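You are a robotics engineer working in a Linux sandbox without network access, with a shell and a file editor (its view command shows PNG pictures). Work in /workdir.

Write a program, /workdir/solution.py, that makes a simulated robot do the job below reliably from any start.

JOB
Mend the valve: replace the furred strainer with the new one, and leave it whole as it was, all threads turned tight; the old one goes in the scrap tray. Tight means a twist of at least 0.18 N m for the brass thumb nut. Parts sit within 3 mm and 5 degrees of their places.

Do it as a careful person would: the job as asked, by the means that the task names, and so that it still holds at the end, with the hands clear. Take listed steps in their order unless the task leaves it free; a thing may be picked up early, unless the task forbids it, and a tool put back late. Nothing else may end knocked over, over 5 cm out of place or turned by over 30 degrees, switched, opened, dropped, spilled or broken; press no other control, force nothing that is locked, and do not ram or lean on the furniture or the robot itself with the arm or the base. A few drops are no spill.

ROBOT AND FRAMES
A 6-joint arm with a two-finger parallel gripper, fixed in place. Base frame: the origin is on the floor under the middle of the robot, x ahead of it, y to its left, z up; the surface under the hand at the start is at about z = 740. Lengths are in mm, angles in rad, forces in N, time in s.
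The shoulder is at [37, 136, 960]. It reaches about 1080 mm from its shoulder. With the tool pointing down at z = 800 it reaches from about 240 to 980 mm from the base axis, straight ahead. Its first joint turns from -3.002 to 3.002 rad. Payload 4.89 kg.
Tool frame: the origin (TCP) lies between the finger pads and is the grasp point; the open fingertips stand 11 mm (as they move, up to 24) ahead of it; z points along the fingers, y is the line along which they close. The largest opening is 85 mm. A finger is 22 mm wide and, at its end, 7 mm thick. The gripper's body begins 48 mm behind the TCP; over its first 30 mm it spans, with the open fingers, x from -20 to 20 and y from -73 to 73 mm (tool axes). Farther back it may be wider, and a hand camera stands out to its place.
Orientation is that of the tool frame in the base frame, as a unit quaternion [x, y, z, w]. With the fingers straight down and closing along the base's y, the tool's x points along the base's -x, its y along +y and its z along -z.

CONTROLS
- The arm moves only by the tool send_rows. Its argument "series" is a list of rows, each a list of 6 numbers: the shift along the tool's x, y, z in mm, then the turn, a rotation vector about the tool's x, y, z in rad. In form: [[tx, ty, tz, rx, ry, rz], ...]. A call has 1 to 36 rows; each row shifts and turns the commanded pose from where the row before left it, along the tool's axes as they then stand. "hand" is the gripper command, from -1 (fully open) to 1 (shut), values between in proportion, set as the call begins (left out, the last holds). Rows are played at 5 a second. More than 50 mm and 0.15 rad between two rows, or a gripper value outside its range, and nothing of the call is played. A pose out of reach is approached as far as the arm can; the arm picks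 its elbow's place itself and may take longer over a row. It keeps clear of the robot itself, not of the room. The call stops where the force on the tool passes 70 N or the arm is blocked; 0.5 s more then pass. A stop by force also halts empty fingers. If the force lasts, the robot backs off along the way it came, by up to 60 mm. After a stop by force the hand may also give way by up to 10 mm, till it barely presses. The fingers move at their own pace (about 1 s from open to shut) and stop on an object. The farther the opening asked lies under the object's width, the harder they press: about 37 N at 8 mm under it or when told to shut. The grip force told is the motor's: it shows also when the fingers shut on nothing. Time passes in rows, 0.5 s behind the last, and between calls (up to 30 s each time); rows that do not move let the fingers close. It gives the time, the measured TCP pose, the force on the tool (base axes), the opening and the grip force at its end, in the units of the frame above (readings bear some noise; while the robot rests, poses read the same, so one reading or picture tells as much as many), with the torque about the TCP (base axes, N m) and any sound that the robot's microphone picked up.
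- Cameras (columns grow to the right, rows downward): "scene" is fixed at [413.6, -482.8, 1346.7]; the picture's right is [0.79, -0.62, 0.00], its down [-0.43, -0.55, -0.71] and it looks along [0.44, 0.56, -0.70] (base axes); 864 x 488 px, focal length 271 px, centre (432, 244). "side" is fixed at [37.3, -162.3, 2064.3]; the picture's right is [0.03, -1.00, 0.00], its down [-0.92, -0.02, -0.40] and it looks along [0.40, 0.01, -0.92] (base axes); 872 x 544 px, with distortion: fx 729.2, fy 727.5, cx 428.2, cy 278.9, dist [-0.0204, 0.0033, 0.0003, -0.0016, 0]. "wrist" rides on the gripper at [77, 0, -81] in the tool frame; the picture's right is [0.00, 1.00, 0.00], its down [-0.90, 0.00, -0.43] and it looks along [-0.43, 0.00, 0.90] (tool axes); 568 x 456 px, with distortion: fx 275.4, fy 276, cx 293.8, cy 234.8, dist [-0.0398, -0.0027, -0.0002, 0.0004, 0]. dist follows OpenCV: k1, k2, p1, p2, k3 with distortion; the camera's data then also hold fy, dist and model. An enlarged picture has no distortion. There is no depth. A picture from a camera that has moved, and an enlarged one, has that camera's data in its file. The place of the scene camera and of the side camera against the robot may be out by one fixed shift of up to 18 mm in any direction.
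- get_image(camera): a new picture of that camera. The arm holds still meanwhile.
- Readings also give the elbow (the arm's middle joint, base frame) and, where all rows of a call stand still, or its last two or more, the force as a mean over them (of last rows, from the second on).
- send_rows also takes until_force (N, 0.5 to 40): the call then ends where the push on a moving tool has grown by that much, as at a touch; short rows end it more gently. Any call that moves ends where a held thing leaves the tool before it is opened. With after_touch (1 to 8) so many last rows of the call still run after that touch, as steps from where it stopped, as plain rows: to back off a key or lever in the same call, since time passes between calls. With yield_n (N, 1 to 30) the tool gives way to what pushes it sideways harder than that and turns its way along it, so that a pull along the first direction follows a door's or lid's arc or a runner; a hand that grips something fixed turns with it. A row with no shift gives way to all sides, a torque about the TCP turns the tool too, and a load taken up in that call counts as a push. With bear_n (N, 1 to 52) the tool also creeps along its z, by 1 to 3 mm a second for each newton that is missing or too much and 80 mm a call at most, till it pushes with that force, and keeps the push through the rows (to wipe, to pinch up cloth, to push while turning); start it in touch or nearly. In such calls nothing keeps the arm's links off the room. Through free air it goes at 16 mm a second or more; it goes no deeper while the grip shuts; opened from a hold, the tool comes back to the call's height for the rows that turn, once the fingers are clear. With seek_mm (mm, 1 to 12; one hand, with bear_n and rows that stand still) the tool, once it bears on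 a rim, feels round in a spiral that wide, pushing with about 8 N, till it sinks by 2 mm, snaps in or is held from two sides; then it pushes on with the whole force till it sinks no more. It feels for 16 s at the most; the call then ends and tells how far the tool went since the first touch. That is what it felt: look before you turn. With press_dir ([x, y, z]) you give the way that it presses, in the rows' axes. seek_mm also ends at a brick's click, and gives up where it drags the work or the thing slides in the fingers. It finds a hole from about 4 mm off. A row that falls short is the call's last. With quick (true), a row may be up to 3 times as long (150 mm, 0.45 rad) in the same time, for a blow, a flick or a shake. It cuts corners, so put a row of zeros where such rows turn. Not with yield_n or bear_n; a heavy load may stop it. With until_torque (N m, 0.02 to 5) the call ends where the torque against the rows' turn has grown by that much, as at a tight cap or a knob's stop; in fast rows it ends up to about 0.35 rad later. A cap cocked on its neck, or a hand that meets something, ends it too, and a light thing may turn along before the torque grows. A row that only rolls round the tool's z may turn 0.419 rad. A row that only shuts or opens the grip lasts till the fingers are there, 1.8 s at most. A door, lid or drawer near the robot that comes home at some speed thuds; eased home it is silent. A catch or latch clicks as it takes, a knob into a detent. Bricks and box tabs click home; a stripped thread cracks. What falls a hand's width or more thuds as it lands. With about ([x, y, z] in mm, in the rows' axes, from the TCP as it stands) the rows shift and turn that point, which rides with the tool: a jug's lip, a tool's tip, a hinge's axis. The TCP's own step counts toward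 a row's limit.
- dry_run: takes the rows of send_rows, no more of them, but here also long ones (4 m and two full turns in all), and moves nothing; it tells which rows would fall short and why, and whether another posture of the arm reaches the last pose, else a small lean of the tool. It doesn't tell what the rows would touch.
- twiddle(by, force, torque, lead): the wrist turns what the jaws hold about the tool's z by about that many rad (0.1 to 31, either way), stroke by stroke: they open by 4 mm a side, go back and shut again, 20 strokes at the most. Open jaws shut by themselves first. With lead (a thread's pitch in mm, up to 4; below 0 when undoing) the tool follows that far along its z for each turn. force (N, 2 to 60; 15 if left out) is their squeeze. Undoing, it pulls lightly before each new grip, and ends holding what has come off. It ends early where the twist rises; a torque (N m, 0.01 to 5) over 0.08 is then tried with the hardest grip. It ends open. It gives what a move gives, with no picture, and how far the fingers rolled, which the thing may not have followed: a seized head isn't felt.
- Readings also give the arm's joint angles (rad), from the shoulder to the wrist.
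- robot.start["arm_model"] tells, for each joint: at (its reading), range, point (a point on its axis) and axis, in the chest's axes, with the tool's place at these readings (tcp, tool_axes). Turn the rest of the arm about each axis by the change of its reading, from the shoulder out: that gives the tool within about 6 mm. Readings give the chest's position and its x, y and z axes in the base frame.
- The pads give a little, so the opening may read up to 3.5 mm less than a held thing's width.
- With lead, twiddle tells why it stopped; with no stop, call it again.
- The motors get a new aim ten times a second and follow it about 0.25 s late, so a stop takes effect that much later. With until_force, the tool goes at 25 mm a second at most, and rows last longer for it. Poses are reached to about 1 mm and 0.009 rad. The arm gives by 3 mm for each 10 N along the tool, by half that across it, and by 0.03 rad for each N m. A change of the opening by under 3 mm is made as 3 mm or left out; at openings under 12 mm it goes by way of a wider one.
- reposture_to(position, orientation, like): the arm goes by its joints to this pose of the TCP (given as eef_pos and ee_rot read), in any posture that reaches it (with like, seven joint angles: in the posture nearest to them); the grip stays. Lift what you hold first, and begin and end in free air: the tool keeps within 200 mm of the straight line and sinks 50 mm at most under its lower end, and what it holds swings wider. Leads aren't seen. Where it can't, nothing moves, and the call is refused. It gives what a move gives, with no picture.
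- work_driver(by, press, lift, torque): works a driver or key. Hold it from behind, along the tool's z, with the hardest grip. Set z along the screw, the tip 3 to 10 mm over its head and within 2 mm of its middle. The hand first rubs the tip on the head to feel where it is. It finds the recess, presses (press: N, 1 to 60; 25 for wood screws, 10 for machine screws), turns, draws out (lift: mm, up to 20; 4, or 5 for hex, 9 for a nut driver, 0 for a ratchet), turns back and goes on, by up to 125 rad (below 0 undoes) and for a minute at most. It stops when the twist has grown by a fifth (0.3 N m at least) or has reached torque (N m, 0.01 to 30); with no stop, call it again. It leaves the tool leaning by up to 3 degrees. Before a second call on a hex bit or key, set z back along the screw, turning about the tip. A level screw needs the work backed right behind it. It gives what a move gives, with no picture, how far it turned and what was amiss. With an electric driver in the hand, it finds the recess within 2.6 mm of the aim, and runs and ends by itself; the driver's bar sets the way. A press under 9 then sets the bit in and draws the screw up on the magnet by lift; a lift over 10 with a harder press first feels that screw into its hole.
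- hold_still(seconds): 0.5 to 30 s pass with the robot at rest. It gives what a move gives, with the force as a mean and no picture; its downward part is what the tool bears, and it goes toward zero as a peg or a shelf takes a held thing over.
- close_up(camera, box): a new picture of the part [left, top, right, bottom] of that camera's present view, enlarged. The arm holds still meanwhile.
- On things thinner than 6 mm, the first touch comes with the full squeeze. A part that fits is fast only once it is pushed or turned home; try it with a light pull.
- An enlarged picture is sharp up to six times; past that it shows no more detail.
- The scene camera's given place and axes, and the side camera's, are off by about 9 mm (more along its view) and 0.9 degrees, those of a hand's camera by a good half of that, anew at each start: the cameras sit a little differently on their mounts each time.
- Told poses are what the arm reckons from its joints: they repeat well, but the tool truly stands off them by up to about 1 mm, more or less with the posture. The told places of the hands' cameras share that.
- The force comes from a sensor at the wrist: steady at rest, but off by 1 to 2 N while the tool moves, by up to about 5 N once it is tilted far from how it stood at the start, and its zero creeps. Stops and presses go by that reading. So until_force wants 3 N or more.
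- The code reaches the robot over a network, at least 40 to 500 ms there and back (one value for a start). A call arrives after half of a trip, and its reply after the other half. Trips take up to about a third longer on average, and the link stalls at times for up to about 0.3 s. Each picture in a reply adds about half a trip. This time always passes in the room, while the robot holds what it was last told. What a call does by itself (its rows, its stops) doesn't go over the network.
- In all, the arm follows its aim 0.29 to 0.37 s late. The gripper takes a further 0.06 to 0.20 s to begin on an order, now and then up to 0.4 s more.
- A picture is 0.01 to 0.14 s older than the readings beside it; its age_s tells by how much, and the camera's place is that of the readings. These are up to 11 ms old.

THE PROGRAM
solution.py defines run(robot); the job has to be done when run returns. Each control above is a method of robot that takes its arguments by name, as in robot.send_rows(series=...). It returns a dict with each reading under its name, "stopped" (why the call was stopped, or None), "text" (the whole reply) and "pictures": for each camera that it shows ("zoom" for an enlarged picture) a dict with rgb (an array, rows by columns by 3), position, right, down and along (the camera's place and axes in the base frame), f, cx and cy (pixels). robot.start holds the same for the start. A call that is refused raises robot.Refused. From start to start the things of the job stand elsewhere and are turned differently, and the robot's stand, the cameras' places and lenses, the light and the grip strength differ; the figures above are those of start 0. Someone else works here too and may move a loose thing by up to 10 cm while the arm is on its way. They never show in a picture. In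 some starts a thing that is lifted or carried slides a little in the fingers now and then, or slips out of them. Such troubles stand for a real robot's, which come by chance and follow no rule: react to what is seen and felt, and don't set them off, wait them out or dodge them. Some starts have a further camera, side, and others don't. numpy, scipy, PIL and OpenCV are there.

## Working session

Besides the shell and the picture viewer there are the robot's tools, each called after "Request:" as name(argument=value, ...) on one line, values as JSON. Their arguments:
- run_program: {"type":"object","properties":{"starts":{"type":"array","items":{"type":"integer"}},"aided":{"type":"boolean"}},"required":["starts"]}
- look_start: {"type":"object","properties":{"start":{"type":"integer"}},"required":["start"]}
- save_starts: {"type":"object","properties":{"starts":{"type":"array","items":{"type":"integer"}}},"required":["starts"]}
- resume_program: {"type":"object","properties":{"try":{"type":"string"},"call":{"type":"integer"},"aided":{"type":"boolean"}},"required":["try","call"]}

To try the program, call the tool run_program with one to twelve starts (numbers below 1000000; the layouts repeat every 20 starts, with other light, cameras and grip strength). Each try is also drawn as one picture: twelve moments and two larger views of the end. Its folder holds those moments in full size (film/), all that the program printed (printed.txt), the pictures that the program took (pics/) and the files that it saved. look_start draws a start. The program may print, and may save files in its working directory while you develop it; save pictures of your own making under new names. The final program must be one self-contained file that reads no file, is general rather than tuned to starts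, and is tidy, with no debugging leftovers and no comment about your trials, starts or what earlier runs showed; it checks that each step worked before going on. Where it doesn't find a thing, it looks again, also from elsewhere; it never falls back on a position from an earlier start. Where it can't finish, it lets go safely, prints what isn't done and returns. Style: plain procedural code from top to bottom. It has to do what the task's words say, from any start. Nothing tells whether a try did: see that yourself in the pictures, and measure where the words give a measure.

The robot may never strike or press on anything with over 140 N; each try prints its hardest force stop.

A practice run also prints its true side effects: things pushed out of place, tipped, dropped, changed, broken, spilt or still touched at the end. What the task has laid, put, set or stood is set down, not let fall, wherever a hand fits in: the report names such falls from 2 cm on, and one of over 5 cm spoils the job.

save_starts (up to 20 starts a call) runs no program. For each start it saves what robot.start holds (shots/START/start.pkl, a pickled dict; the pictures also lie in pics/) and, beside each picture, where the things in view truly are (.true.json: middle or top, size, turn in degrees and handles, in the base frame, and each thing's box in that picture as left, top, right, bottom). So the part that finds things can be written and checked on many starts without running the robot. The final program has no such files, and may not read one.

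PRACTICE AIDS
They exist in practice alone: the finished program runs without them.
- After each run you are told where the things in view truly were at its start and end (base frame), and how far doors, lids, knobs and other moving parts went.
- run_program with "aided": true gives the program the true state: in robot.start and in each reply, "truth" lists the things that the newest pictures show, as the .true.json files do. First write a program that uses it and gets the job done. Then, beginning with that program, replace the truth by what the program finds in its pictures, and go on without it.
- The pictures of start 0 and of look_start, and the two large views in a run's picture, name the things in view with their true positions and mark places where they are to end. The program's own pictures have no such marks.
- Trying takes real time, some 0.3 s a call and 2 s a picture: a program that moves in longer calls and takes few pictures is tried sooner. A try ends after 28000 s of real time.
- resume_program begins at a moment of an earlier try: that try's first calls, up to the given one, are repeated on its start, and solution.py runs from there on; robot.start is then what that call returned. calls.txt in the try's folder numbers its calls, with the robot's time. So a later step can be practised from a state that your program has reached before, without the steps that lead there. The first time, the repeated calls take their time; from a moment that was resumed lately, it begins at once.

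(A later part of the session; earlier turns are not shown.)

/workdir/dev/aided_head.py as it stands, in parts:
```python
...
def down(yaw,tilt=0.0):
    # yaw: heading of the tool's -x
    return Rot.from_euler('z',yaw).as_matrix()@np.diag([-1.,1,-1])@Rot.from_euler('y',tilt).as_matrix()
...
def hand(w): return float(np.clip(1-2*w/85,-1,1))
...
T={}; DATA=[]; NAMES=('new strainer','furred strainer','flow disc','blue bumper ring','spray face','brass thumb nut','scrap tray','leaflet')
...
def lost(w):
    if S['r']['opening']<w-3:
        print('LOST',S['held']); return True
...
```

Create /workdir/dev/main.py:
```python
"""Mend the spray valve: strip it, swap the strainer, build it up again and tighten the nut.

Lengths are in mm and angles in rad. The hand's attitude is given as a yaw about the vertical
(the heading in which the hand camera looks) and a tilt about the line along which the jaws close.
"""
from itertools import combinations, product
from types import SimpleNamespace as Record

import cv2
import numpy as np
from scipy.optimize import least_squares
from scipy.spatial.transform import Rotation

NUT, FACE, RING, DISC = "thumb nut", "spray face", "bumper ring", "flow disc"
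OLD, NEW = "furred strainer", "new strainer"

# Colours as bounds on hue, saturation and brightness, with the table top as white.
BRASS = (33, 58, 0.35, 1.0, 0.15, 3.0)
YELLOW = (36, 60, 0.40, 1.0, 0.15, 3.0)
BROWN = (16, 38, 0.28, 0.75, 0.15, 1.3)
GREEN = (112, 165, 0.32, 1.0, 0.10, 3.0)
BLUE = (205, 238, 0.40, 1.0, 0.10, 3.0)
SLATE = (200, 250, 0.06, 0.24, 0.45, 1.5)
RED = (-12, 12, 0.50, 1.0, 0.15, 3.0)

# seat: height of the part's underside over the table when it is on the valve.
# hold: height of the fingertips over that underside. rims: (radius, height over the middle).
PARTS = {
    NUT: Record(width=27, height=15, seat=141, hold=1.5, colour=BRASS,
                rims=[(13.5, 7.5), (13.5, -3.5), (9, -7.5)]),
    FACE: Record(width=52, height=10, seat=131, hold=1.5, colour=SLATE, rims=[(26, 5), (26, -4)]),
    RING: Record(width=59, height=27, seat=104, hold=10, colour=BLUE, rims=[(29.5, 13.5), (29.5, -13.5)]),
    DISC: Record(width=36, height=9, seat=122, hold=1.5, colour=GREEN, rims=[(18, 4.5), (18, -4.5)]),
    OLD: Record(width=40, height=18, seat=104, hold=5, colour=BROWN, rims=[(20, 9), (20, -9)]),
    NEW: Record(width=40, height=18, seat=104, hold=5, colour=YELLOW, rims=[(20, 9), (20, -9)]),
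}
NOZZLE_RADII = (17.0, 21.5)     # the two circles of nozzles in the spray face
FACE_TOP, STUD_TOP, NUT_TOP = 141, 153.5, 156
THREAD_TURN, PITCH = 40.0, 1.0  # the nut's travel on the stud, as an angle, and its lead
TIGHT, TIGHT_AIM = 0.22, 0.30   # twist in N m: the least accepted (0.18 and a margin) and the aim
TRAY_FLOOR, TRAY_RIM = 4, 25
CARD_WIDTH, CARD_HEIGHT = 420, 270

# The hand as boxes in the tool frame: x from, x to, half width in y, z from, z to.
HAND_BOXES = [(-20, 20, 76, -100, -22), (-39, 39, 39, -184, -100), (-55, -30, 16, -125, -84),
              (38, 100, 16, -132, -85)]
WRIST_RADIUS, WRIST_Z = 160, -184
MAX_YAW, MAX_TILT = 2.8, 0.8
TRAVEL, OVERVIEW, HOVER = 210, 370, 45
TRIES = 12

UP = np.array([0.0, 0.0, 1.0])
STILL = [0, 0, 0, 0, 0, 0]
DIRECTIONS = np.array([[np.cos(a), np.sin(a)] for a in np.linspace(0, 2 * np.pi, 32, endpoint=False)])

world = Record()


class Unfinished(Exception):
    """The job cannot be carried on."""


# ---------------------------------------------------------------- geometry

def heading(yaw):
    return np.array([np.cos(yaw), np.sin(yaw), 0.0])


def at_height(point, height):
    return np.array([point[0], point[1], world.table + height])


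def flat_distance(a, b):
    return np.linalg.norm(np.asarray(a)[..., :2] - np.asarray(b)[..., :2], axis=-1)


def circle(centre, axis, radius, count=48):
    first = np.cross(axis, [0.6, 0.8, 0] if abs(axis[2]) > 0.7 else UP)
    first /= np.linalg.norm(first)
    angles = np.linspace(0, 2 * np.pi, count, endpoint=False)[:, None]
    return centre + radius * (np.cos(angles) * first + np.sin(angles) * np.cross(axis, first))


def rim_points(name, centre, axis):
    return np.vstack([circle(centre + axis * z, axis, radius) for radius, z in PARTS[name].rims])


def attitude(yaw, tilt=0.0):
    """The tool's axes, as columns, with the fingers down."""
    return (Rotation.from_euler("z", yaw).as_matrix() @ np.diag([-1.0, 1.0, -1.0])
            @ Rotation.from_euler("y", tilt).as_matrix())


def easy_yaw(point):
    """The yaw that leaves the last joint in the middle of its range at this place."""
    return np.arctan2(point[1], point[0]) - np.arcsin(160 / max(np.hypot(point[0], point[1]), 300))


def fingertip(opening):
    """How far the fingertips stand ahead of the TCP; they swing on 57 mm links."""
    return np.sqrt(57 ** 2 - (opening / 2 - 5.2) ** 2) - 32.3


# ---------------------------------------------------------------- obstacles

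def fixtures():
    """Points on the valve's body and stud and on the leaflet."""
    levels = [(42, z) for z in range(8, 100, 10)] + [(30, 104)] + [(5, z) for z in range(112, 160, 8)]
    return np.vstack([circle(at_height(world.valve, z), UP, r, 24) for r, z in levels] + [world.card])


def obstacles(skip):
    """Points on everything known, but for the part named."""
    points = [fixtures()] + [rim_points(name, *place) for name, place in world.places.items() if name != skip]
    for a, b in zip(world.tray, np.roll(world.tray, 1, axis=0)):
        points += [np.linspace(at_height(a, z), at_height(b, z), 16) for z in (10, TRAY_RIM)]
    return np.vstack(points)


def clearance(points, position, axes, opening):
    """The least distance between the points and the hand in this pose."""
    x, y, z = ((points - position) @ axes).T
    gaps = [np.hypot(np.maximum(np.hypot(x, y) - WRIST_RADIUS, 0), np.maximum(z - WRIST_Z, 0))]
    for x0, x1, half, z0, z1 in HAND_BOXES + [(-12, 12, opening / 2 + 12, -22, 24)]:
        outside = [np.maximum(x0 - x, x - x1), abs(y) - half, np.maximum(z0 - z, z - z1)]
        gaps.append(np.linalg.norm(np.maximum(outside, 0), axis=0))
    return np.min(gaps)


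def sight_gap(points, eye, target):
    """How closely the line of sight passes the points."""
    line = target - eye
    share = np.clip((points - eye) @ line / (line @ line), 0, 1)
    return np.linalg.norm(points - eye - share[:, None] * line, axis=1).min(initial=1000)


# ---------------------------------------------------------------- moving

def tool_pose():
    return np.array(world.reading["eef_pos"], float), Rotation.from_quat(world.reading["ee_rot"]).as_matrix()


def yaw_and_tilt():
    position, axes = tool_pose()
    middle = easy_yaw(position)
    yaw = np.arctan2(-axes[0, 1], axes[1, 1])
    return middle + (yaw - middle + np.pi) % (2 * np.pi) - np.pi, np.arcsin(axes[2, 0])


def send(rows, **options):
    """Play rows and notice a lost part. Returns why the call stopped, or None."""
    world.reading = world.robot.send_rows(series=np.array(rows, float).tolist(), **options)
    if world.held and world.reading["opening"] < PARTS[world.held.name].width - 4:
        world.places[world.held.name] = (at_height(tool_pose()[0], 10), UP)
        world.held = None
    return world.reading["stopped"]


def rows_to(goal, yaw, tilt, step, turn=0.12):
    """Rows along the straight line to a pose."""
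    start, axes = tool_pose()
    begin, end = np.array(yaw_and_tilt()), np.array([yaw, tilt])
    count = int(max(np.linalg.norm(goal - start) / step, np.linalg.norm(end - begin) / turn)) + 1
    rows = []
    for angles in np.linspace(begin, end, count + 1)[1:]:
        following = attitude(*angles)
        rows.append([*((goal - start) @ axes / count), *Rotation.from_matrix(axes.T @ following).as_rotvec()])
        axes = following
    return rows


def move(goal, yaw, tilt=0.0, step=35, **options):
    """Go straight to a pose and settle there. Returns whether the hand arrived."""
    rows = rows_to(goal, yaw, tilt, step) + [STILL]
    for first in range(0, len(rows), 36):
        if send(rows[first:first + 36], **options):
            return False
    return np.linalg.norm(tool_pose()[0] - goal) < 4


def reachable(goal, yaw, tilt=0.0):
    return "would fall short" not in world.robot.dry_run(series=np.array(rows_to(goal, yaw, tilt, 150, 0.5)).tolist())


def rise(height=TRAVEL):
    position = tool_pose()[0]
    if position[2] < world.table + height - 5:
        move(at_height(position, height), *yaw_and_tilt(), step=20)


def travel(goal, yaw, tilt=0.0):
    """Go up, across and down to a pose; over the leaflet if that is in the way. Stops if the load is lost."""
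    load = world.held
    height = max(TRAVEL, goal[2] - world.table)
    if len(world.card):
        way = np.linspace([*at_height(tool_pose()[0], height), *yaw_and_tilt()],
                          [*at_height(goal, height), yaw, tilt], 12)
        if min(clearance(world.card, pose[:3], attitude(*pose[3:]), 85) for pose in way) < 12:
            height = max(height, CARD_HEIGHT + 60)
    rise(min(height, CARD_HEIGHT + 60))
    arrived = world.held is load and move(at_height(goal, height), yaw, tilt)
    if arrived and goal[2] < world.table + height - 1:
        arrived = move(goal, yaw, tilt, step=25)
    return arrived


def feel_down(distance, force, step=2.0):
    """Lower the hand until it touches something. Returns the height of the TCP, or None without a touch."""
    count = min(int(distance / step) + 1, 36)
    shift = -UP @ tool_pose()[1] * distance / count
    stopped = send([[*shift, 0, 0, 0]] * count, until_force=force)
    return tool_pose()[0][2] if stopped else None


def set_jaws(opening):
    send([STILL], hand=float(np.clip(1 - 2 * opening / 85, -1, 1)))


def squeeze(name):
    """Shut on a part. Returns whether the jaws stopped at its width."""
    set_jaws(PARTS[name].width - 10)
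    send([STILL])
    return abs(world.reading["opening"] - PARTS[name].width + 0.7) < 2.8


def let_go():
    """Open gently and draw the fingers back from the part."""
    world.held = None
    send([STILL] * 3, hand=float(max(1 - 2 * (world.reading["opening"] + 14) / 85, -1)))
    send([[0, 0, -8, 0, 0, 0]] * 4)


# ---------------------------------------------------------------- pictures

def make_view(picture):
    """A picture freed of distortion and colour cast, with its camera."""
    rgb, f = picture["rgb"], float(picture["f"])
    if picture.get("dist") is not None:
        lens = np.array([[f, 0, picture["cx"]], [0, picture["fy"], picture["cy"]], [0, 0, 1.0]])
        pinhole = lens.copy()
        pinhole[1, 1] = f
        rgb = cv2.undistort(rgb, lens, np.array(picture["dist"], float), None, pinhole)
    image = cv2.GaussianBlur(rgb.astype(np.float32), (0, 0), 0.8)
    pale = image[::4, ::4].reshape(-1, 3)
    pale = pale[pale.max(axis=1) <= 1.5 * pale.min(axis=1)]
    image /= np.median(pale[pale.sum(axis=1) >= np.percentile(pale.sum(axis=1), 40)], axis=0)
    return Record(grey=image.mean(axis=2), hsv=cv2.cvtColor(image, cv2.COLOR_RGB2HSV), f=f,
                  middle=np.array([picture["cx"], picture["cy"]]), eye=np.array(picture["position"], float),
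                  axes=np.array([picture["right"], picture["down"], picture["along"]], float))


def remounted(view, mount):
    """The view with its camera shifted and turned by the six numbers of the mount's error."""
    return Record(**{**vars(view), "eye": view.eye + mount[:3] @ view.axes,
                     "axes": Rotation.from_rotvec(mount[3:6]).as_matrix() @ view.axes})


def project(view, points):
    local = (points - view.eye) @ view.axes.T
    return view.middle + view.f * local[..., :2] / np.maximum(local[..., 2:], 1)


def rays(view, pixels):
    pixels = np.asarray(pixels, float)
    return np.concatenate([(pixels - view.middle) / view.f, np.ones_like(pixels[..., :1])], axis=-1) @ view.axes


def on_level(view, pixels, z):
    directions = rays(view, pixels)
    return view.eye + directions * (z - view.eye[2]) / np.minimum(directions[..., 2:], -0.01)


def mm_per_pixel(view, point):
    return (point - view.eye) @ view.axes[2] / view.f


def triangulate(first, first_pixels, second, second_pixels):
    """Where pairs of rays meet, and by how much they miss each other."""
    a, b = rays(first, first_pixels), rays(second, second_pixels)
    normal = np.cross(a, b)
    scaled = normal / np.maximum((normal ** 2).sum(axis=-1, keepdims=True), 1e-12)
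    base = second.eye - first.eye
    on_a = first.eye + a * (np.cross(base, b) * scaled).sum(axis=-1, keepdims=True)
    on_b = second.eye + b * (np.cross(base, a) * scaled).sum(axis=-1, keepdims=True)
    return (on_a + on_b) / 2, np.linalg.norm(on_a - on_b, axis=-1)


def level_grid(centre, half, cell):
    steps = np.arange(-half, half + cell / 2, cell)
    x, y = np.meshgrid(centre[0] + steps, centre[1] + steps)
    return np.dstack([x, y, np.full_like(x, centre[2])])


def sample(view, image, grid):
    return cv2.remap(image, project(view, grid).astype(np.float32), None, cv2.INTER_LINEAR)


def look(point=None, half=0):
    """A view from the hand camera: all of it, or enlarged to so many mm about a point."""
    if point is None:
        return remounted(make_view(world.robot.get_image(camera="wrist")["pictures"]["wrist"]), world.mount)
    position, axes = tool_pose()
    camera, local = world.camera, (point - position) @ axes
    height, width = camera.grey.shape
    reach = np.clip(half / mm_per_pixel(camera, local), 45, height / 2 - 1) * np.array([width / height, 1])
    middle = np.clip(project(camera, local), reach, [width, height] - reach)
    box = [int(edge) for edge in (*(middle - reach), *(middle + reach))]
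    return remounted(make_view(world.robot.close_up(camera="wrist", box=box)["pictures"]["zoom"]), world.mount)


def viewpoint(point, yaw, height=TRAVEL):
    """Where the TCP has to be for the hand camera to look straight at a point."""
    camera = world.camera
    depth = world.table + height - camera.eye[2] - point[2]
    return at_height(point - heading(yaw) * max(-depth * camera.axes[2, 0] / camera.axes[2, 2] - camera.eye[0], 0),
                     height)


def disc_kernel(size):
    return cv2.getStructuringElement(cv2.MORPH_ELLIPSE, (int(size) // 2 * 2 + 1,) * 2)


def colour_mask(view, colour):
    hue, saturation, value = cv2.split(view.hsv)
    return (((hue - colour[0]) % 360 < colour[1] - colour[0]) & (saturation > colour[2])
            & (saturation <= colour[3]) & (value > colour[4]) & (value < colour[5])).astype(np.uint8)


def blobs(view, colour, near, smallest, largest):
    """Convex outlines of patches of a colour whose size in mm, at the level of a point, is within bounds.

    Those nearest to the point come first."""
    scale = max(mm_per_pixel(view, near), 0.05)
    mask = cv2.morphologyEx(colour_mask(view, colour), cv2.MORPH_OPEN, disc_kernel(1.2 / scale))
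    mask = cv2.morphologyEx(mask, cv2.MORPH_CLOSE, disc_kernel(2.5 / scale))
    found = []
    for contour in cv2.findContours(mask, cv2.RETR_LIST, cv2.CHAIN_APPROX_SIMPLE)[0]:
        hull = cv2.convexHull(contour)
        pixel = np.array(cv2.minEnclosingCircle(hull)[0])
        point = on_level(view, pixel, near[2])
        size = 2 * np.sqrt(cv2.contourArea(hull) / np.pi) * mm_per_pixel(view, point)
        if smallest < size < largest and cv2.contourArea(contour, oriented=True) < 0:
            found.append(Record(view=view, hull=hull[:, 0].astype(float), pixel=pixel, point=point))
    return sorted(found, key=lambda blob: flat_distance(blob.point, near))


# ---------------------------------------------------------------- finding the valve

def valve_candidates(views):
    """Places within reach where a blue ring carries something of brass, the likeliest first."""
    found = []
    for view in views:
        brass = colour_mask(view, BRASS).astype(np.float32)
        ahead = on_level(view, view.middle, world.table + 120)
        for blob in blobs(view, BLUE, ahead, 20, 110):
            nut = level_grid(on_level(view, blob.pixel, world.table + 122) + 28 * UP, 30, 2)
            if 300 < flat_distance(blob.point, np.zeros(2)) < 1000 and sample(view, brass, nut).mean() > 0.02:
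                found.append(at_height(blob.point, FACE_TOP))
    found.sort(key=lambda point, every=np.array(found): -np.sum(flat_distance(every, point) < 60))
    return [point for i, point in enumerate(found) if all(flat_distance(point, other) > 40 for other in found[:i])]


def nozzles(view, near, half):
    """The spray face's nozzles: their pixels, the radius of the circle of each, and the face's middle."""
    cell = 0.25
    grid = level_grid(near, half, cell)
    grey = sample(view, view.grey, grid)
    around = cv2.morphologyEx(cv2.GaussianBlur(grey, (0, 0), 1), cv2.MORPH_CLOSE, disc_kernel(4 / cell))
    _, _, stats, middles = cv2.connectedComponentsWithStats((grey < 0.72 * around).astype(np.uint8))
    width, height, area = (stats[:, 2:5] * [cell, cell, cell ** 2]).T
    round_spots = (area > 1.2) & (area < 8) & (abs(np.log(width / height)) < 0.35) & (area > 0.62 * width * height)
    spots = grid[0, 0, :2] + middles[round_spots] * cell
    if len(spots) < 20:
        return None
    close = flat_distance(spots[:, None], spots) < 50
    spots = spots[close[close.sum(axis=1).argmax()]]
    inner, outer = NOZZLE_RADII

    def radii(fit):
        return np.where(flat_distance(spots, fit) / fit[2] > (inner + outer) / 2, outer, inner)

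    def misses(fit):
        return flat_distance(spots, fit) / fit[2] - radii(fit)

    fit = least_squares(lambda fit: flat_distance(spots, fit) - 19.7 * fit[2], [*np.median(spots, axis=0), 1],
                        loss="cauchy", f_scale=3).x
    fit = least_squares(misses, fit, loss="cauchy", f_scale=0.7).x
    good = abs(misses(fit)) < 0.6
    if good.sum() < 20 or not 0.75 < fit[2] < 1.3:
        return None
    return Record(view=view, pixels=project(view, np.c_[spots, np.full(len(spots), near[2])][good]),
                  radii=radii(fit)[good], centre=view.eye + ([*fit[:2], near[2]] - view.eye) / fit[2])


def confirm_valve(candidates):
    """Look closely at each candidate from high up. Returns the middle of the spray face, or None."""
    for point in candidates[:4]:
        yaw = easy_yaw(point)
        travel(viewpoint(point, yaw, OVERVIEW), yaw)
        seen = nozzles(look(point, 95), point, 90)
        if seen:
            return seen.centre
    return None


def find_valve():
    face = confirm_valve(valve_candidates([make_view(picture) for picture in world.robot.start["pictures"].values()]))
    for bearing in (0, -0.6, 0.6, -1.2, 1.2):
        if face is None:
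            travel(at_height(500 * heading(bearing), OVERVIEW + 40), bearing)
            face = confirm_valve(valve_candidates([look()]))
    if face is None:
        raise Unfinished("the valve was not found")
    world.valve, world.table = face, face[2] - FACE_TOP


def solve_mount(sightings, level_trust):
    """Fit the hand camera's error and the valve's place to several sightings of the nozzles."""
    level = world.table + FACE_TOP

    def misses(fit):
        rings = [flat_distance(on_level(remounted(seen.view, fit), seen.pixels, fit[8]), fit[6:8]) - seen.radii
                 for seen in sightings]
        return np.r_[np.concatenate(rings), fit[:3] / 100, fit[3:6] * 2, (fit[8] - level) * level_trust]

    solution = least_squares(misses, np.r_[np.zeros(6), world.valve[:2], level], loss="soft_l1", f_scale=0.2)
    if np.median(abs(solution.fun)) > 0.3:
        raise Unfinished("the views of the valve do not agree")
    world.valve, world.table = solution.x[6:9], solution.x[8] - FACE_TOP
    return solution.x[:6]


def calibrate():
    """Measure the valve's axis and the hand camera's mount from all sides, and the height by touch."""
    middle = easy_yaw(world.valve)
    sightings = []
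    for turn, height, aside in ((0, 320, 60), (1.6, 260, -30), (2.0, 205, 0), (0, 200, 0), (-2.0, 205, 0),
                                (-1.6, 290, 30), (0, 250, -40)):
        yaw = middle + turn
        move(at_height(world.valve + aside * heading(yaw + np.pi / 2), height), yaw)
        sightings.append(nozzles(look(world.valve, 50), world.valve, 48))
    sightings = [seen for seen in sightings if seen]
    if len(sightings) < 4:
        raise Unfinished("the spray face could not be measured")
    solve_mount(sightings, 0)
    set_jaws(0)
    move(at_height(world.valve, NUT_TOP + fingertip(0) + 18), middle)
    touch = feel_down(36, 4, step=1)
    if touch is None:
        raise Unfinished("the nut was not felt on the valve")
    world.table = touch - fingertip(0) - NUT_TOP
    rise()
    set_jaws(85)
    world.mount = solve_mount(sightings, 20)
    for name in (NUT, FACE, RING, DISC, OLD):
        world.places[name] = seated_place(name)


def seated_place(name):
    return at_height(world.valve, PARTS[name].seat + PARTS[name].height / 2), UP


# ---------------------------------------------------------------- the surroundings

def overview(stations):
    """Wide views from high up; a station is (forward, left) from the valve and the hand's tilt."""
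    yaw = easy_yaw(world.valve)
    bearing = np.arctan2(world.valve[1], world.valve[0])
    views = []
    for forward, left, tilt in stations:
        point = world.valve + forward * heading(bearing) + left * heading(bearing + np.pi / 2)
        travel(at_height(point, OVERVIEW), yaw, tilt)
        views.append(look())
    return views


def find_card(views):
    """Points covering the leaflet, the leaning plane on which the print seen in several views lies."""
    sift = cv2.SIFT_create(contrastThreshold=0.02)
    features = [(view, *sift.detectAndCompute(np.clip(view.grey * 190, 0, 255).astype(np.uint8), None))
                for view in views]
    points = [np.zeros((0, 3))]
    for (first, keys_a, marks_a), (second, keys_b, marks_b) in combinations(features, 2):
        if min(len(keys_a), len(keys_b)) > 2:
            matches = [a for a, b in cv2.BFMatcher().knnMatch(marks_a, marks_b, k=2) if a.distance < 0.8 * b.distance]
            met, gap = triangulate(first, np.reshape([keys_a[m.queryIdx].pt for m in matches], (-1, 2)),
                                   second, np.reshape([keys_b[m.trainIdx].pt for m in matches], (-1, 2)))
            points.append(met[gap < 3])
    points = np.vstack(points)
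    height, away = points[:, 2] - world.table, flat_distance(points, world.valve)
    points = points[(height > 12) & (height < CARD_HEIGHT + 20) & (away > 70) & (away < 600)]
    best = points[:0]
    for a, b, c in np.random.default_rng(0).choice(points, (1500, 3)) if len(points) else []:
        normal = np.cross(b - a, c - a)
        normal /= np.linalg.norm(normal) + 1e-9
        on_plane = points[abs((points - a) @ normal) < 4]
        if 0.3 < abs(normal[2]) < 0.8 and len(on_plane) > len(best):
            best = on_plane
    if len(best) < 20:
        return points[:0]
    middle = best.mean(axis=0)
    normal = np.linalg.svd(best - middle, full_matrices=False)[2][2]
    across = np.cross(normal, UP) / np.hypot(normal[0], normal[1])
    upward = np.cross(across, normal)
    offsets = np.sort((best - middle) @ across)
    left, right = min(offsets[-3] - CARD_WIDTH, offsets[2]), max(offsets[2] + CARD_WIDTH, offsets[-3])
    return np.array([middle + across * side + upward * (world.table + z - middle[2]) / upward[2]
                     for side in np.arange(left, right + 12, 12) for z in range(0, CARD_HEIGHT + 1, 10)])


def tray_outline(views, near):
    """The corners of the red tray in the view that shows it most completely, or None."""
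    found = []
    for view in views:
        for blob in blobs(view, RED, at_height(near, TRAY_RIM), 100, 190):
            rim = on_level(view, blob.hull, world.table + TRAY_RIM)[:, :2].astype(np.float32)
            box = cv2.minAreaRect(rim)
            if 105 < min(box[1]) and max(box[1]) < 160 and flat_distance(box[0], world.valve) < 600:
                misfit = abs(box[1][0] - box[1][1]) + 100 * (1 - cv2.contourArea(rim) / np.prod(box[1]))
                found.append((misfit, cv2.boxPoints(box).astype(float)))
    return min(found, key=lambda entry: entry[0])[1] if found else None


def find_tray():
    """Look at the tray where it was last seen, and else all round."""
    near = at_height(world.tray.mean(axis=0) if len(world.tray) else world.valve, TRAY_RIM)
    yaw = easy_yaw(near)
    travel(viewpoint(near, yaw, TRAVEL + 60), yaw)
    outline = tray_outline([look()], near)
    for left in (-250, 250, 0):
        if outline is None:
            outline = tray_outline(overview([(-160, left, 0)]), near)
    if outline is None:
        raise Unfinished("the scrap tray was not found")
    world.tray = outline


def map_table(views):
    """For a grid of places round the valve, how far the bare table reaches about each."""
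    cell = 4
    grid = level_grid(at_height(world.valve, 0), 440, cell)
    votes = np.zeros(grid.shape[:2])
    for view in views:
        rough = cv2.blur(abs(view.grey - cv2.blur(view.grey, (7, 7))), (5, 5))
        bare = (view.hsv[..., 1] < 0.12) & (view.grey > 0.6) & (rough < 0.025)
        votes += sample(view, bare.astype(np.float32), grid) > 0.9
    room = cv2.distanceTransform(np.pad(votes >= 2, 1).astype(np.uint8), cv2.DIST_L2, 5)[1:-1, 1:-1] * cell
    world.spots = grid[::3, ::3][room[::3, ::3] > 55]
    world.room = room[::3, ::3][room[::3, ::3] > 55]


def survey():
    """Find the leaflet, the tray, the bare table and the new strainer."""
    views = overview([(-170, 130, 0.15), (-80, 110, -0.35), (-80, 0, -0.35), (-80, -110, -0.35), (-170, -130, 0.15),
                      (-190, 0, 0.15)])
    world.card = find_card(views)
    map_table(views)
    outline = tray_outline(views, world.valve)
    if outline is None:
        find_tray()
    else:
        world.tray = outline
    world.places[NEW] = (at_height(world.valve, 10), UP)
    if not any(measure(NEW, point) for point in part_candidates(NEW, views)):
        search(NEW)


def free_spot(name):
    """A place on the bare table, near the valve but clear of everything, at which to set a part down."""
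    others = np.array([place[0] for other, place in world.places.items() if other != name] + world.blocked)
    gap = flat_distance(world.spots[:, None], others).min(axis=1)
    from_valve = flat_distance(world.spots, world.valve)
    from_base = flat_distance(world.spots, np.zeros(2))
    cost = (from_valve + 0.5 * np.maximum(from_base - flat_distance(world.valve, np.zeros(2)) + 60, 0)
            + 2 * np.maximum(450 - from_base, 0) + 3 * np.maximum(85 - world.room, 0) + 3 * np.maximum(115 - gap, 0))
    points = obstacles(name)
    for index in np.argsort(cost):
        spot = world.spots[index]
        if gap[index] > 80 and from_valve[index] > 120 and flat_distance(points, spot).min() > 60:
            yield spot


# ---------------------------------------------------------------- finding a part

def part_blobs(name, view, near):
    part = PARTS[name]
    return blobs(view, part.colour, near, 0.6 * np.sqrt(part.width * part.height), 1.8 * part.width)


def part_candidates(name, views):
    """Places on the table where something of the part's colour and size shows, nearest to its last place first."""
    last = at_height(world.places[name][0], PARTS[name].height / 2)
    found = [blob.point for view in views for blob in part_blobs(name, view, last)
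             if flat_distance(blob.point, world.valve) < 520 and sight_gap(world.card, view.eye, blob.point) > 9
             and sight_gap(np.array([place[0] for other, place in world.places.items() if other != name]),
                           view.eye, blob.point) > 14]
    found.sort(key=lambda point: flat_distance(point, last))
    return [point for i, point in enumerate(found) if all(flat_distance(point, other) > 50 for other in found[:i])][:4]


def outline_misses(name, centre, axis, swell, seen):
    """By how many mm each outline reaches beyond the part in this pose, in every direction."""
    rims = rim_points(name, centre, axis)
    return np.concatenate([((blob.hull @ DIRECTIONS.T).max(axis=0) - (project(blob.view, rims) @ DIRECTIONS.T).max(axis=0))
                           * mm_per_pixel(blob.view, centre) - swell for blob in seen])


def fit_pose(name, seen, centre, axis, free):
    """Fit a part to its outlines. Free are 2 (x and y), 3 (and z) or 5 (and the axis) numbers of its pose."""
    sideways = circle(np.zeros(3), axis, 1, 4)[:2]

    def pose(fit):
        fit = np.r_[fit[1:], np.zeros(5 - free)]
        turned = axis + fit[3:] @ sideways
        return centre + fit[:3], turned / np.linalg.norm(turned)

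    solution = least_squares(lambda fit: np.r_[outline_misses(name, *pose(fit), fit[0], seen), 2 * (fit[0] + 0.4)],
                             np.zeros(free + 1), loss="soft_l1", f_scale=0.3, max_nfev=40)
    return Record(place=pose(solution.x), error=np.mean(abs(solution.fun)) + max(abs(solution.x[0] + 0.4) - 0.7, 0))


def fit_part(name, seen, centre):
    """The pose that explains two outlines: standing if that will do, else leaning any way."""
    best = fit_pose(name, seen, centre, UP, 3)
    if name == NUT and best.place[0][2] < world.table + PARTS[NUT].height / 2 - 2:
        best = fit_pose(name, seen, centre, -UP, 3)
    if best.error > 0.35:
        axes = [UP] + [heading(yaw) * np.sin(lean) + UP * np.cos(lean)
                       for yaw in np.arange(0, 6, np.pi / 3) for lean in (0.7, 1.5)]
        leaning = min((fit_pose(name, seen, centre, axis, 5) for axis in axes), key=lambda fit: fit.error)
        if leaning.error < 0.6 * best.error:
            best = leaning
    return best


def viewing_yaws(name, point):
    """Two well-separated yaws from which nothing hides the point."""
    points = obstacles(name)
    points = points[(points[:, 2] > point[2] + 10) & (flat_distance(points, point) > 12)]
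    middle, now = easy_yaw(point), yaw_and_tilt()[0]
    merit = {}
    for turn in np.arange(-2.6, 2.7, 0.2):
        eye = viewpoint(point, middle + turn) + attitude(middle + turn) @ world.camera.eye
        merit[turn] = min(sight_gap(points, eye, point), PARTS[name].width / 2 + 20) - abs(turn)
    pair = max((pair for pair in combinations(merit, 2) if 1.7 < pair[1] - pair[0] < 3.7),
               key=lambda pair: merit[pair[0]] + merit[pair[1]])
    return sorted((middle + turn for turn in pair), key=lambda yaw: abs(yaw - now))


def measure(name, near):
    """Look for a part about a point from two sides and note its pose. Returns whether it was there."""
    seen = []
    for yaw in viewing_yaws(name, near):
        travel(viewpoint(near, yaw), yaw)
        seen.append(part_blobs(name, look(near, 125), near)[:3])
    fits = []
    for first, second in product(*seen):
        centre, gap = triangulate(first.view, first.pixel, second.view, second.pixel)
        if gap < 8 and -8 < centre[2] - world.table < 190:
            fits.append(fit_part(name, [first, second], centre))
    best = min(fits, key=lambda fit: fit.error, default=None)
    if best is None or best.error > 0.9:
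        return False
    centre, axis = best.place
    world.places[name] = (centre, -axis if axis[2] < 0 and name != NUT else axis)
    return True


def search(name):
    """Look for a part all over the work place."""
    for station in ((-150, 0, 0), (-100, 200, 0), (-100, -200, 0), (-250, 0, 0.3), (-20, 120, 0), (-20, -120, 0)):
        if any(measure(name, point) for point in part_candidates(name, overview([station]))):
            return
    raise Unfinished(f"the {name} was not found")


def locate(name):
    """Find a part anew: at its last place, on the valve or anywhere."""
    set_jaws(85)
    last = world.places[name][0]
    if measure(name, last):
        return
    if flat_distance(last, world.valve) > 100 or not measure(name, seated_place(name)[0]):
        search(name)


def lies_flat(name, floor=0):
    centre, axis = world.places[name]
    return axis[2] > 0.995 and abs(centre[2] - world.table - floor - PARTS[name].height / 2) < 2.5


def is_seated(name):
    centre, axis = world.places[name]
    return axis[2] > 0.995 and np.linalg.norm(centre - seated_place(name)[0]) < 3.5


def on_stud(name):
    centre = world.places[name][0]
    return flat_distance(centre, world.valve) < 25 and centre[2] > world.table + 100


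# ---------------------------------------------------------------- picking up and setting down

def grip_position(name, centre, axis, axes):
    """The TCP's place for holding a part with the fingertips just short of its lower face."""
    part = PARTS[name]
    forward = axes[:, 2]
    lower = axis * np.sign(axis @ forward)
    slant = lower @ axes[:, 0]
    tips = centre + lower * (part.height / 2 - part.hold) - axes[:, 0] * 11 * np.clip(slant / 0.55, -1, 1)
    too_low = world.table + 1 - (tips[2] - 11 * abs(axes[2, 0]))
    return tips - forward * (fingertip(part.width) + max(too_low, 0) / -forward[2])


def plan_grip(name):
    """The yaw and tilt at which the hand best takes a part where it lies."""
    centre, axis = world.places[name]
    middle = easy_yaw(centre)
    if on_stud(name) and axis[2] > 0.995:
        return middle, 0.0
    turns = np.arange(-MAX_YAW, MAX_YAW + 0.1, 0.2)
    if abs(axis[2]) < 0.99:
        turn = (np.arctan2(axis[1], axis[0]) - middle + np.pi / 2) % np.pi - np.pi / 2
        turns = [np.clip(turn + half, -MAX_YAW, MAX_YAW) for half in (-np.pi, 0, np.pi) if abs(turn + half) < MAX_YAW + 0.2]
    points = obstacles(name)
    options = []
    for turn, tilt in product(turns, np.linspace(-MAX_TILT, MAX_TILT, 9)):
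        axes = attitude(middle + turn, tilt)
        position = grip_position(name, centre, axis, axes)
        hover = position - HOVER * axes[:, 2]
        gap = min(clearance(points, point, axes, PARTS[name].width + 16)
                  for point in (position, hover, hover + 40 * UP, hover + 80 * UP))
        slant = np.arccos(np.clip(-axis @ axes[:, 2], -1, 1))
        options.append((min(gap, 10) + 0.2 * min(gap, 30) - 0.8 * abs(turn) - 10 * slant - 20 * (gap < 1),
                        position, middle + turn, tilt))
    for _, position, yaw, tilt in sorted(options, key=lambda option: -option[0])[:25]:
        if reachable(position, yaw, tilt):
            return yaw, tilt
    raise Unfinished(f"the {name} lies out of reach")


def take_hold(name):
    """Shut the jaws on a part and note how it sits in them. Returns whether they hold it."""
    if not squeeze(name):
        let_go()
        return False
    position, axes = tool_pose()
    centre, axis = world.places[name]
    world.held = Record(name=name, centre=(centre - position) @ axes * [1, 0, 1], axis=axis @ axes)
    return True


def pick(name, check=True):
    """Take a part from its noted place, after a last close look. Returns whether it is in the hand."""
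    yaw, tilt = plan_grip(name)
    axes = attitude(yaw, tilt)
    centre, axis = world.places[name]
    set_jaws(PARTS[name].width + 16)
    if not travel(grip_position(name, centre, axis, axes) - HOVER * axes[:, 2], yaw, tilt):
        return False
    if check and not on_stud(name):
        fits = [fit_pose(name, [blob], centre, axis, 2) for blob in part_blobs(name, look(centre, 55), centre)[:1]]
        if not fits or fits[0].error > 1.0 or flat_distance(fits[0].place[0], centre) > 4:
            return False
        world.places[name] = centre, axis = fits[0].place
    position = grip_position(name, centre, axis, axes)
    move(position - 22 * axes[:, 2], yaw, tilt, step=12)
    if not move(position, yaw, tilt, step=4, until_force=8):
        short = np.linalg.norm(tool_pose()[0] - position)
        send([[0, 0, -2 if short < 8 else -25, 0, 0, 0]])
        if short >= 8:
            return False
    return take_hold(name)


def upright_tilt():
    """The hand's tilt that brings the held part nearest to standing upright."""
    return float(np.clip(np.arctan2(world.held.axis[0], -world.held.axis[2]), -MAX_TILT, MAX_TILT))


def set_down(spots, floor=0):
    """Set the held part down at the first spot that has room for the hand. Returns whether it stands there."""
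    held, tilt = world.held, upright_tilt()
    points = obstacles(held.name)
    for spot, turn in product(spots, (0, 0.8, -0.8, 1.6, -1.6)):
        yaw = easy_yaw(spot) + turn
        axes = attitude(yaw, tilt)
        depth = -rim_points(held.name, np.zeros(3), axes @ held.axis)[:, 2].min()
        centre = at_height(spot, floor + depth)
        position = centre - axes @ held.centre
        if clearance(points, position, axes, PARTS[held.name].width + 14) > 10 and reachable(position, yaw, tilt):
            break
    else:
        raise Unfinished(f"there is no room to set the {held.name} down")
    if not travel(position + 14 * UP, yaw, tilt):
        return False
    touch = feel_down(28, 4)
    if not world.held:
        return False
    if touch is None or touch > position[2] + 9:
        world.blocked.append(centre)
        return False
    world.places[held.name] = (centre, axes @ held.axis)
    let_go()
    return True


def park():
    """Set the held part down on the table, trying other spots while it is still held."""
    for _ in range(4):
        if world.held and set_down(free_spot(world.held.name)):
            return True
    if world.held:
        raise Unfinished(f"the {world.held.name} could not be set down")
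    return False


def lower_onto_stud(name, rest, yaw):
    """Thread the held part onto the stud until its underside rests at this height. Returns whether it does."""
    offset = attitude(yaw) @ world.held.centre
    seated = at_height(world.valve, rest + PARTS[name].height / 2) - offset
    above = STUD_TOP + 6 - rest
    if not travel(seated + above * UP, yaw):
        return False
    touch = feel_down(above + 9, 8)
    for _ in range(2):
        if world.held and touch is not None and touch > seated[2] + 2.5:
            send([STILL] * 10, bear_n=12, seek_mm=4)
            touch = tool_pose()[0][2]
    return bool(world.held) and touch is not None and touch <= seated[2] + 2.5


# ---------------------------------------------------------------- the nut

def grip_nut(turned_up, yaw):
    """Take a new hold of the nut on the stud; it stands so many rad up from its seat."""
    world.held = None
    world.places[NUT] = (seated_place(NUT)[0] + UP * PITCH * max(turned_up, 0) / (2 * np.pi), UP)
    position = grip_position(NUT, *world.places[NUT], attitude(yaw))
    set_jaws(PARTS[NUT].width + 12)
    move(position + 5 * UP, yaw_and_tilt()[0])
    roll = yaw_and_tilt()[0] - yaw
    count = int(abs(roll) / 0.4) + 1
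    send([[0, 0, 0, 0, 0, roll / count]] * count)
    move(position, yaw, step=3)
    return take_hold(NUT)


def turn_nut(angle, rows, **options):
    """Turn the nut, following its thread; a positive angle tightens. Returns how far the hand turned."""
    before = yaw_and_tilt()[0]
    send([[0, 0, PITCH * angle / rows / (2 * np.pi), 0, 0, angle / rows]] * rows, **options)
    return before - yaw_and_tilt()[0]


def nut_is_free():
    """Try the nut with a light pull."""
    start = tool_pose()[0]
    stopped = send([[0, 0, -2, 0, 0, 0]] * 5, until_force=7)
    return not world.held or (not stopped and tool_pose()[0][2] > start[2] + 7)


def unscrew_nut(turned=0.0):
    """Undo the nut stroke by stroke until it comes away in the hand."""
    yaw = easy_yaw(world.valve) - 2
    travel(at_height(world.valve, TRAVEL), yaw)
    for _ in range(20):
        if not grip_nut(min(turned, THREAD_TURN), yaw):
            raise Unfinished("the nut could not be gripped on the valve")
        turned -= turn_nut(-4, 12)
        if turned > 0.7 * THREAD_TURN and nut_is_free():
            return
    raise Unfinished("the nut did not come off")


def start_nut():
    """Set the held nut on the stud and turn it until the thread holds it. Returns the angle turned, or None."""
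    yaw = easy_yaw(world.valve) + 2
    for _ in range(2):
        if not world.held or not lower_onto_stud(NUT, PARTS[NUT].seat + PITCH * THREAD_TURN / (2 * np.pi), yaw):
            return None
        turned = turn_nut(4, 20, until_torque=0.15)
        if not nut_is_free():
            return turned
    return None


def tighten_nut(turned):
    """Run the nut down and tighten it. Returns the angle turned in all and the last twist."""
    yaw = easy_yaw(world.valve) + 2
    twist = 0.0
    for _ in range(20):
        if not grip_nut(THREAD_TURN - turned, yaw):
            raise Unfinished("the nut could not be gripped on the valve")
        zero = world.reading["wrist_torque"][2]
        stroke = turn_nut(3.6, 24, until_torque=0.12)
        while world.reading["stopped"] or world.reading["wrist_torque"][2] - zero > 0.08:
            twist = world.reading["wrist_torque"][2] - zero
            if twist >= TIGHT_AIM or stroke > 4.5:
                break
            stroke += turn_nut(0.09, 1)
        turned += stroke
        if twist >= TIGHT_AIM or (twist >= TIGHT and stroke > 4.5 and turned > THREAD_TURN + 6):
            break
    let_go()
    return turned, twist


# ---------------------------------------------------------------- the steps of the job

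def take_off(name):
    """Bring a part from the valve to the table."""
    for attempt in range(TRIES):
        if (world.held or pick(name, check=attempt % 3 < 2)) and park():
            return
        locate(name)
        if lies_flat(name):
            return
    raise Unfinished(f"the {name} could not be taken off")


def in_tray(name):
    centre = world.places[name][0]
    inside = cv2.pointPolygonTest(world.tray.astype(np.float32), (float(centre[0]), float(centre[1])), True)
    return inside > 15 and centre[2] < world.table + TRAY_RIM + 3


def scrap(name):
    """Bring a part from the valve into the scrap tray."""
    find_tray()
    for attempt in range(TRIES):
        if pick(name, check=attempt % 3 < 2) and not set_down([world.tray.mean(axis=0)], TRAY_FLOOR):
            park()
        locate(name)
        find_tray()
        if in_tray(name):
            return
    raise Unfinished(f"the {name} could not be put in the tray")


def fetch(name):
    """Get a part into the hand, upright and square, setting it straight on the table first if need be.

    Returns False if the part turns out to sit on its seat already."""
    for attempt in range(TRIES):
        locate(name)
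        if name != NUT and is_seated(name):
            return False
        if pick(name, check=attempt % 3 < 2):
            if -world.held.axis[2] > 0.998 and abs(world.held.centre[0]) < 3:
                return True
            park()
    raise Unfinished(f"the {name} could not be picked up")


def put_on(name):
    """Bring a part onto its seat on the valve."""
    for _ in range(TRIES):
        if not fetch(name):
            return
        if lower_onto_stud(name, PARTS[name].seat, easy_yaw(world.valve)):
            world.places[name] = seated_place(name)
            let_go()
            return
        park()
    raise Unfinished(f"the {name} could not be seated")


def screw_on_nut():
    """Bring the nut onto the stud and tighten it down on the spray face."""
    for _ in range(TRIES):
        fetch(NUT)
        turned = start_nut()
        if turned is None:
            park()
            continue
        turned, twist = tighten_nut(turned)
        if twist < TIGHT:
            raise Unfinished("the nut did not get tight")
        locate(NUT)
        if is_seated(NUT):
            return
        unscrew_nut(max(THREAD_TURN - turned, 0))
        park()
    raise Unfinished("the nut could not be screwed on")


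def take_off_nut():
    unscrew_nut()
    if not world.held:
        locate(NUT)
    take_off(NUT)


def withdraw():
    """Set down whatever is still held and take the open hand up and away."""
    if world.held:
        try:
            park()
        except Unfinished:
            feel_down(min(tool_pose()[0][2] - world.table, 300), 5, step=9)
            let_go()
    rise(CARD_HEIGHT + 60)
    set_jaws(85)


def run(robot):
    vars(world).update(robot=robot, reading=robot.start, table=740.0, valve=None, mount=np.zeros(6), held=None,
                       places={}, card=np.zeros((0, 3)), tray=np.zeros((0, 2)), blocked=[])
    position, axes = tool_pose()
    world.camera = make_view(robot.start["pictures"]["wrist"])
    world.camera.eye, world.camera.axes = (world.camera.eye - position) @ axes, world.camera.axes @ axes

    steps = [("find the valve", find_valve), ("measure the valve", calibrate), ("survey the table", survey),
             (f"take off the {NUT}", take_off_nut)]
    steps += [(f"take off the {name}", lambda name=name: take_off(name)) for name in (FACE, RING, DISC)]
    steps += [(f"scrap the {OLD}", lambda: scrap(OLD))]
    steps += [(f"put on the {name}", lambda name=name: put_on(name)) for name in (NEW, DISC, RING, FACE)]
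    steps += [(f"tighten the {NUT}", screw_on_nut)]
    for index, (_, step) in enumerate(steps):
        try:
            step()
        except (Unfinished, robot.Refused) as reason:
            print(f"Stopped: {reason}. Not done: " + ", ".join(label for label, _ in steps[index:]) + ".")
            break
    else:
        print("The valve is mended and its nut is tight; the furred strainer is in the scrap tray.")
    withdraw()
```

```text
New file created successfully at /workdir/dev/main.py
```

```bash
cd /workdir; cat > dev/tail.py <<'E'


# ======================================================== development logging
import time as _time, traceback as _tb, pickle as _pk
np.set_printoptions(precision=2, suppress=True, linewidth=200)
_LOG = []; _T = {}; _N = [0]; _SNAP = {}
_TN = {NUT:'brass thumb nut', FACE:'spray face', RING:'blue bumper ring', DISC:'flow disc', OLD:'furred strainer', NEW:'new strainer'}
def _log(*a):
    _LOG.append(f"[{_N[0]} t={world.reading['clock']:.0f}] " + ' '.join(str(x) for x in a))
class _Wrap:
    def __init__(s, r): s.r = r; s.start = r.start; s.Refused = r.Refused
    def __getattr__(s, k):
        f = getattr(s.r, k)
        def g(**kw):
            r = f(**kw); _N[0] += 1
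            for o in r.get('truth') or []: _T[o['name']] = o
            st = r.get('stopped')
            if r.get('heard') or (st and 'until_force' not in kw and 'until_torque' not in kw) or (st and 'left the tool' in st):
                _log('   !!', k, {a: b for a, b in kw.items() if a != 'series'}, st, r.get('heard'), r.get('eef_pos'), r.get('ft_force'), r.get('opening'))
            if 'seek_mm' in kw: _log('   SEEK', st, r['eef_pos'], [l for l in r['text'].split('\n') if 'touch' in l or 'sank' in l])
            return r
        return g
def _tr(name):
    o = _T.get(_TN[name]); return '' if not o else f"truth {o['centre']} tilt {o['tilt']}"
def _spy(fn, after):
    f = globals()[fn]
    def g(*a, **k):
        t = _time.process_time(); r = f(*a, **k); s = after(r, *a, **k)
        if s is not None: _log(fn, *s, f'cpu={_time.process_time()-t:.1f}')
        return r
    globals()[fn] = g
def _snap(r, *a):
    _SNAP[_N[0]] = _pk.dumps({k: v for k, v in vars(world).items() if k not in ('robot', 'reading')}); return a
_spy('valve_candidates', lambda r, *a: [np.round(r)])
_spy('find_valve', lambda r: [world.valve, _tr(NUT)])
_spy('nozzles', lambda r, *a: [len(r.radii), r.centre] if r else ['none'])
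_spy('solve_mount', lambda r, *a: [r[:3], np.degrees(r[3:]), world.valve, round(world.table, 2)])
_spy('find_card', lambda r, *a: [len(r), r[0], r[-1]] if len(r) else ['NONE'])
_spy('tray_outline', lambda r, *a: [r.mean(0), np.linalg.norm(r[0]-r[1]).round(), np.linalg.norm(r[2]-r[1]).round()] if r is not None else ['NONE'])
_spy('map_table', lambda r, *a: [len(world.spots)])
_spy('part_candidates', lambda r, n, *a: [n, np.round(r).tolist()])
_spy('fit_part', lambda r, n, *a: ['  ', n, *r.place, round(r.error, 2)])
_spy('fit_pose', lambda r, n, s, c, a, free: ['   hover', n, r.place[0] - c, round(r.error, 2), _tr(n)] if free == 2 else None)
_spy('measure', lambda r, n, near: [n, r, near, _tr(n)])
_spy('plan_grip', lambda r, n: [n, round(r[0] - easy_yaw(world.places[n][0]), 2), round(r[1], 2)])
_spy('pick', lambda r, n, **k: [n, r, world.held and world.held.centre, world.reading['opening'], world.reading['finger_force'], _tr(n)])
_spy('feel_down', lambda r, *a, **k: [r, world.reading['ft_force']])
_spy('set_down', lambda r, *a: [r, tool_pose()[0]])
_spy('lower_onto_stud', lambda r, n, rest, yaw: [n, r, tool_pose()[0], world.held and round(tool_pose()[0][2] - world.held.centre[2] - PARTS[n].height / 2 - world.table - rest, 1), _tr(n)])
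_spy('turn_nut', lambda r, *a, **k: [round(r, 2), world.reading['wrist_torque'], world.reading['ft_force'], world.reading['eef_pos'], bool(world.reading['stopped'])])
_spy('nut_is_free', lambda r: [r, world.reading['ft_force'], world.reading['eef_pos']])
_spy('tighten_nut', lambda r, *a: [r])
for _f in ('survey', 'take_off', 'scrap', 'put_on', 'screw_on_nut'): _spy(_f, _snap)
_run = run
def run(robot):
    try: _run(_Wrap(robot))
    except BaseException: print(_tb.format_exc()[-900:])
    open('log.txt', 'w').write('\n'.join(_LOG) + '\n'); _pk.dump(_SNAP, open('snap.pkl', 'wb'))
E
cat > dev/build.sh <<'E'
#!/bin/bash
cd /workdir; cat dev/main.py dev/tail.py "$@" > solution.py; python3 -c "import ast;ast.parse(open('/workdir/solution.py').read())"
E
chmod +x dev/build.sh; dev/build.sh; cd dev; cat > t6.py <<'E'
import main as m, pickle, json, glob, numpy as np
m.world.table=740.
for s in range(20):
    st=pickle.load(open(f'../shots/{s}/start.pkl','rb')); T={}
    for f in glob.glob(f'../shots/{s}/pics/*.true.json'):
        for o in json.load(open(f))['things']: T[o['name']]=o
    c=np.array(T['brass thumb nut']['centre'][:2])
    print(s,{k:[np.round(p[:2]-c).astype(int).tolist() for p in m.valve_candidates([m.make_view(v)])] for k,v in st['pictures'].items()},[np.round(p[:2]-c).astype(int).tolist() for p in m.valve_candidates([m.make_view(v) for v in st['pictures'].values()])])
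E
python3 t6.py
```

```text
0 {'scene': [[0, -9]], 'wrist': [[-4, -2], [261, -53]], 'side': [[-8, -9]]} [[0, -9], [261, -53]]
1 {'scene': [[1, 3]], 'wrist': [], 'side': [[-2, 6], [323, -165]]} [[1, 3], [323, -165]]
2 {'scene': [[5, 25]], 'wrist': [[-9, -4]], 'side': [[0, 10], [253, 51]]} [[5, 25], [253, 51]]
3 {'scene': [[8, -3]], 'wrist': [[-85, -125]], 'side': [[-8, -6], [-57, -158]]} [[8, -3], [-85, -125], [-57, -158]]
4 {'scene': [[6, 7]], 'wrist': [], 'side': [[-15, -8], [168, -180]]} [[6, 7], [168, -180]]
5 {'scene': [[21, 15]], 'wrist': [], 'side': [[2, 15], [227, 83]]} [[21, 15], [227, 83]]
6 {'scene': [[-11, 6]], 'wrist': [[-6, -9]], 'side': [[6, 4], [256, -33]]} [[-11, 6], [256, -33]]
7 {'scene': [[-12, -12]], 'wrist': [[-6, 4]], 'side': [[0, -1]]} [[-12, -12]]
8 {'scene': [[7, -10]], 'wrist': [[-16, 17]], 'side': [[-11, 5], [208, 56]]} [[7, -10], [208, 56]]
9 {'scene': [[14, -10]], 'wrist': [[-9, -13]], 'side': [[-16, 0], [140, -18]]} [[14, -10], [140, -18]]
10 {'scene': [[3, 0]], 'wrist': [[-4, -16]], 'side': [[15, 0]]} [[3, 0]]
11 {'scene': [[3, 6]], 'wrist': [[-12, 12]], 'side': [[4, -6]]} [[3, 6]]
12 {'scene': [[29, 1]], 'wrist': [[5, 1]], 'side': [[1, 10]]} [[29, 1]]
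13 {'scene': [[-8, 2]], 'wrist': [[-2, 6]], 'side': [[-1, -10]]} [[-8, 2]]
14 {'scene': [[-2, 1]], 'wrist': [[-9, 16]], 'side': [[4, -3], [267, -33]]} [[-2, 1], [267, -33]]
15 {'scene': [[7, 6]], 'wrist': [[-5, 15]], 'side': [[-5, 2]]} [[7, 6]]
16 {'scene': [[4, 7]], 'wrist': [[-9, -9]], 'side': [[-10, 2], [249, 50]]} [[4, 7], [249, 50]]
17 {'scene': [[-6, -21]], 'wrist': [], 'side': [[-8, -14], [184, -20]]} [[-6, -21], [184, -20]]
18 {'scene': [[2, 4]], 'wrist': [[-11, 1]], 'side': [[4, 11], [158, 31]]} [[2, 4], [158, 31]]
19 {'scene': [[45, -4]], 'wrist': [[-8, 6]], 'side': [[2, 13], [137, -63]]} [[45, -4], [-8, 6], [137, -63]]
```

Request:
run_program(starts=[0], aided=true)

```text
start 0: the program ran to its end; ended at 47 s after 21 calls; force stops 0; side effects: none; picture: runs/018_start0/film.png
truly, at the start (base frame, mm): new strainer middle [416.0, 70.0, 749.0], turned 71.0 degrees; blue bumper ring middle [509.0, -90.0, 858.0], turned -90.0 degrees; spray face middle [509.0, -90.0, 876.0], turned -90.0 degrees; brass thumb nut middle [509.0, -90.0, 889.0], turned -90.0 degrees; scrap tray top [488.0, -362.0, 744.0], turned -65.0 degrees
truly, at the end (base frame, mm): new strainer middle [416.0, 70.0, 749.0], turned 71.0 degrees; blue bumper ring middle [509.0, -90.0, 858.0], turned -90.0 degrees; spray face middle [509.0, -90.0, 876.0], turned -90.0 degrees; brass thumb nut middle [509.0, -90.0, 889.0], turned -90.0 degrees; scrap tray top [488.0, -362.0, 744.0], turned -65.0 degrees; scrap tray middle [488.0, -362.0, 752.0], turned -65.0 degrees; leaflet middle [864.0, -134.0, 873.0], turned -110.0 degrees
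Stopped: the nut was not felt on the valve. Not done: measure the valve, survey the table, take off the thumb nut, take off the spray face, take off the bumper ring, take off the flow disc, scrap the furred strainer, put on the new strainer, put on the flow disc, put on the bumper ring, put on the spray face, tighten the thumb nut.
```

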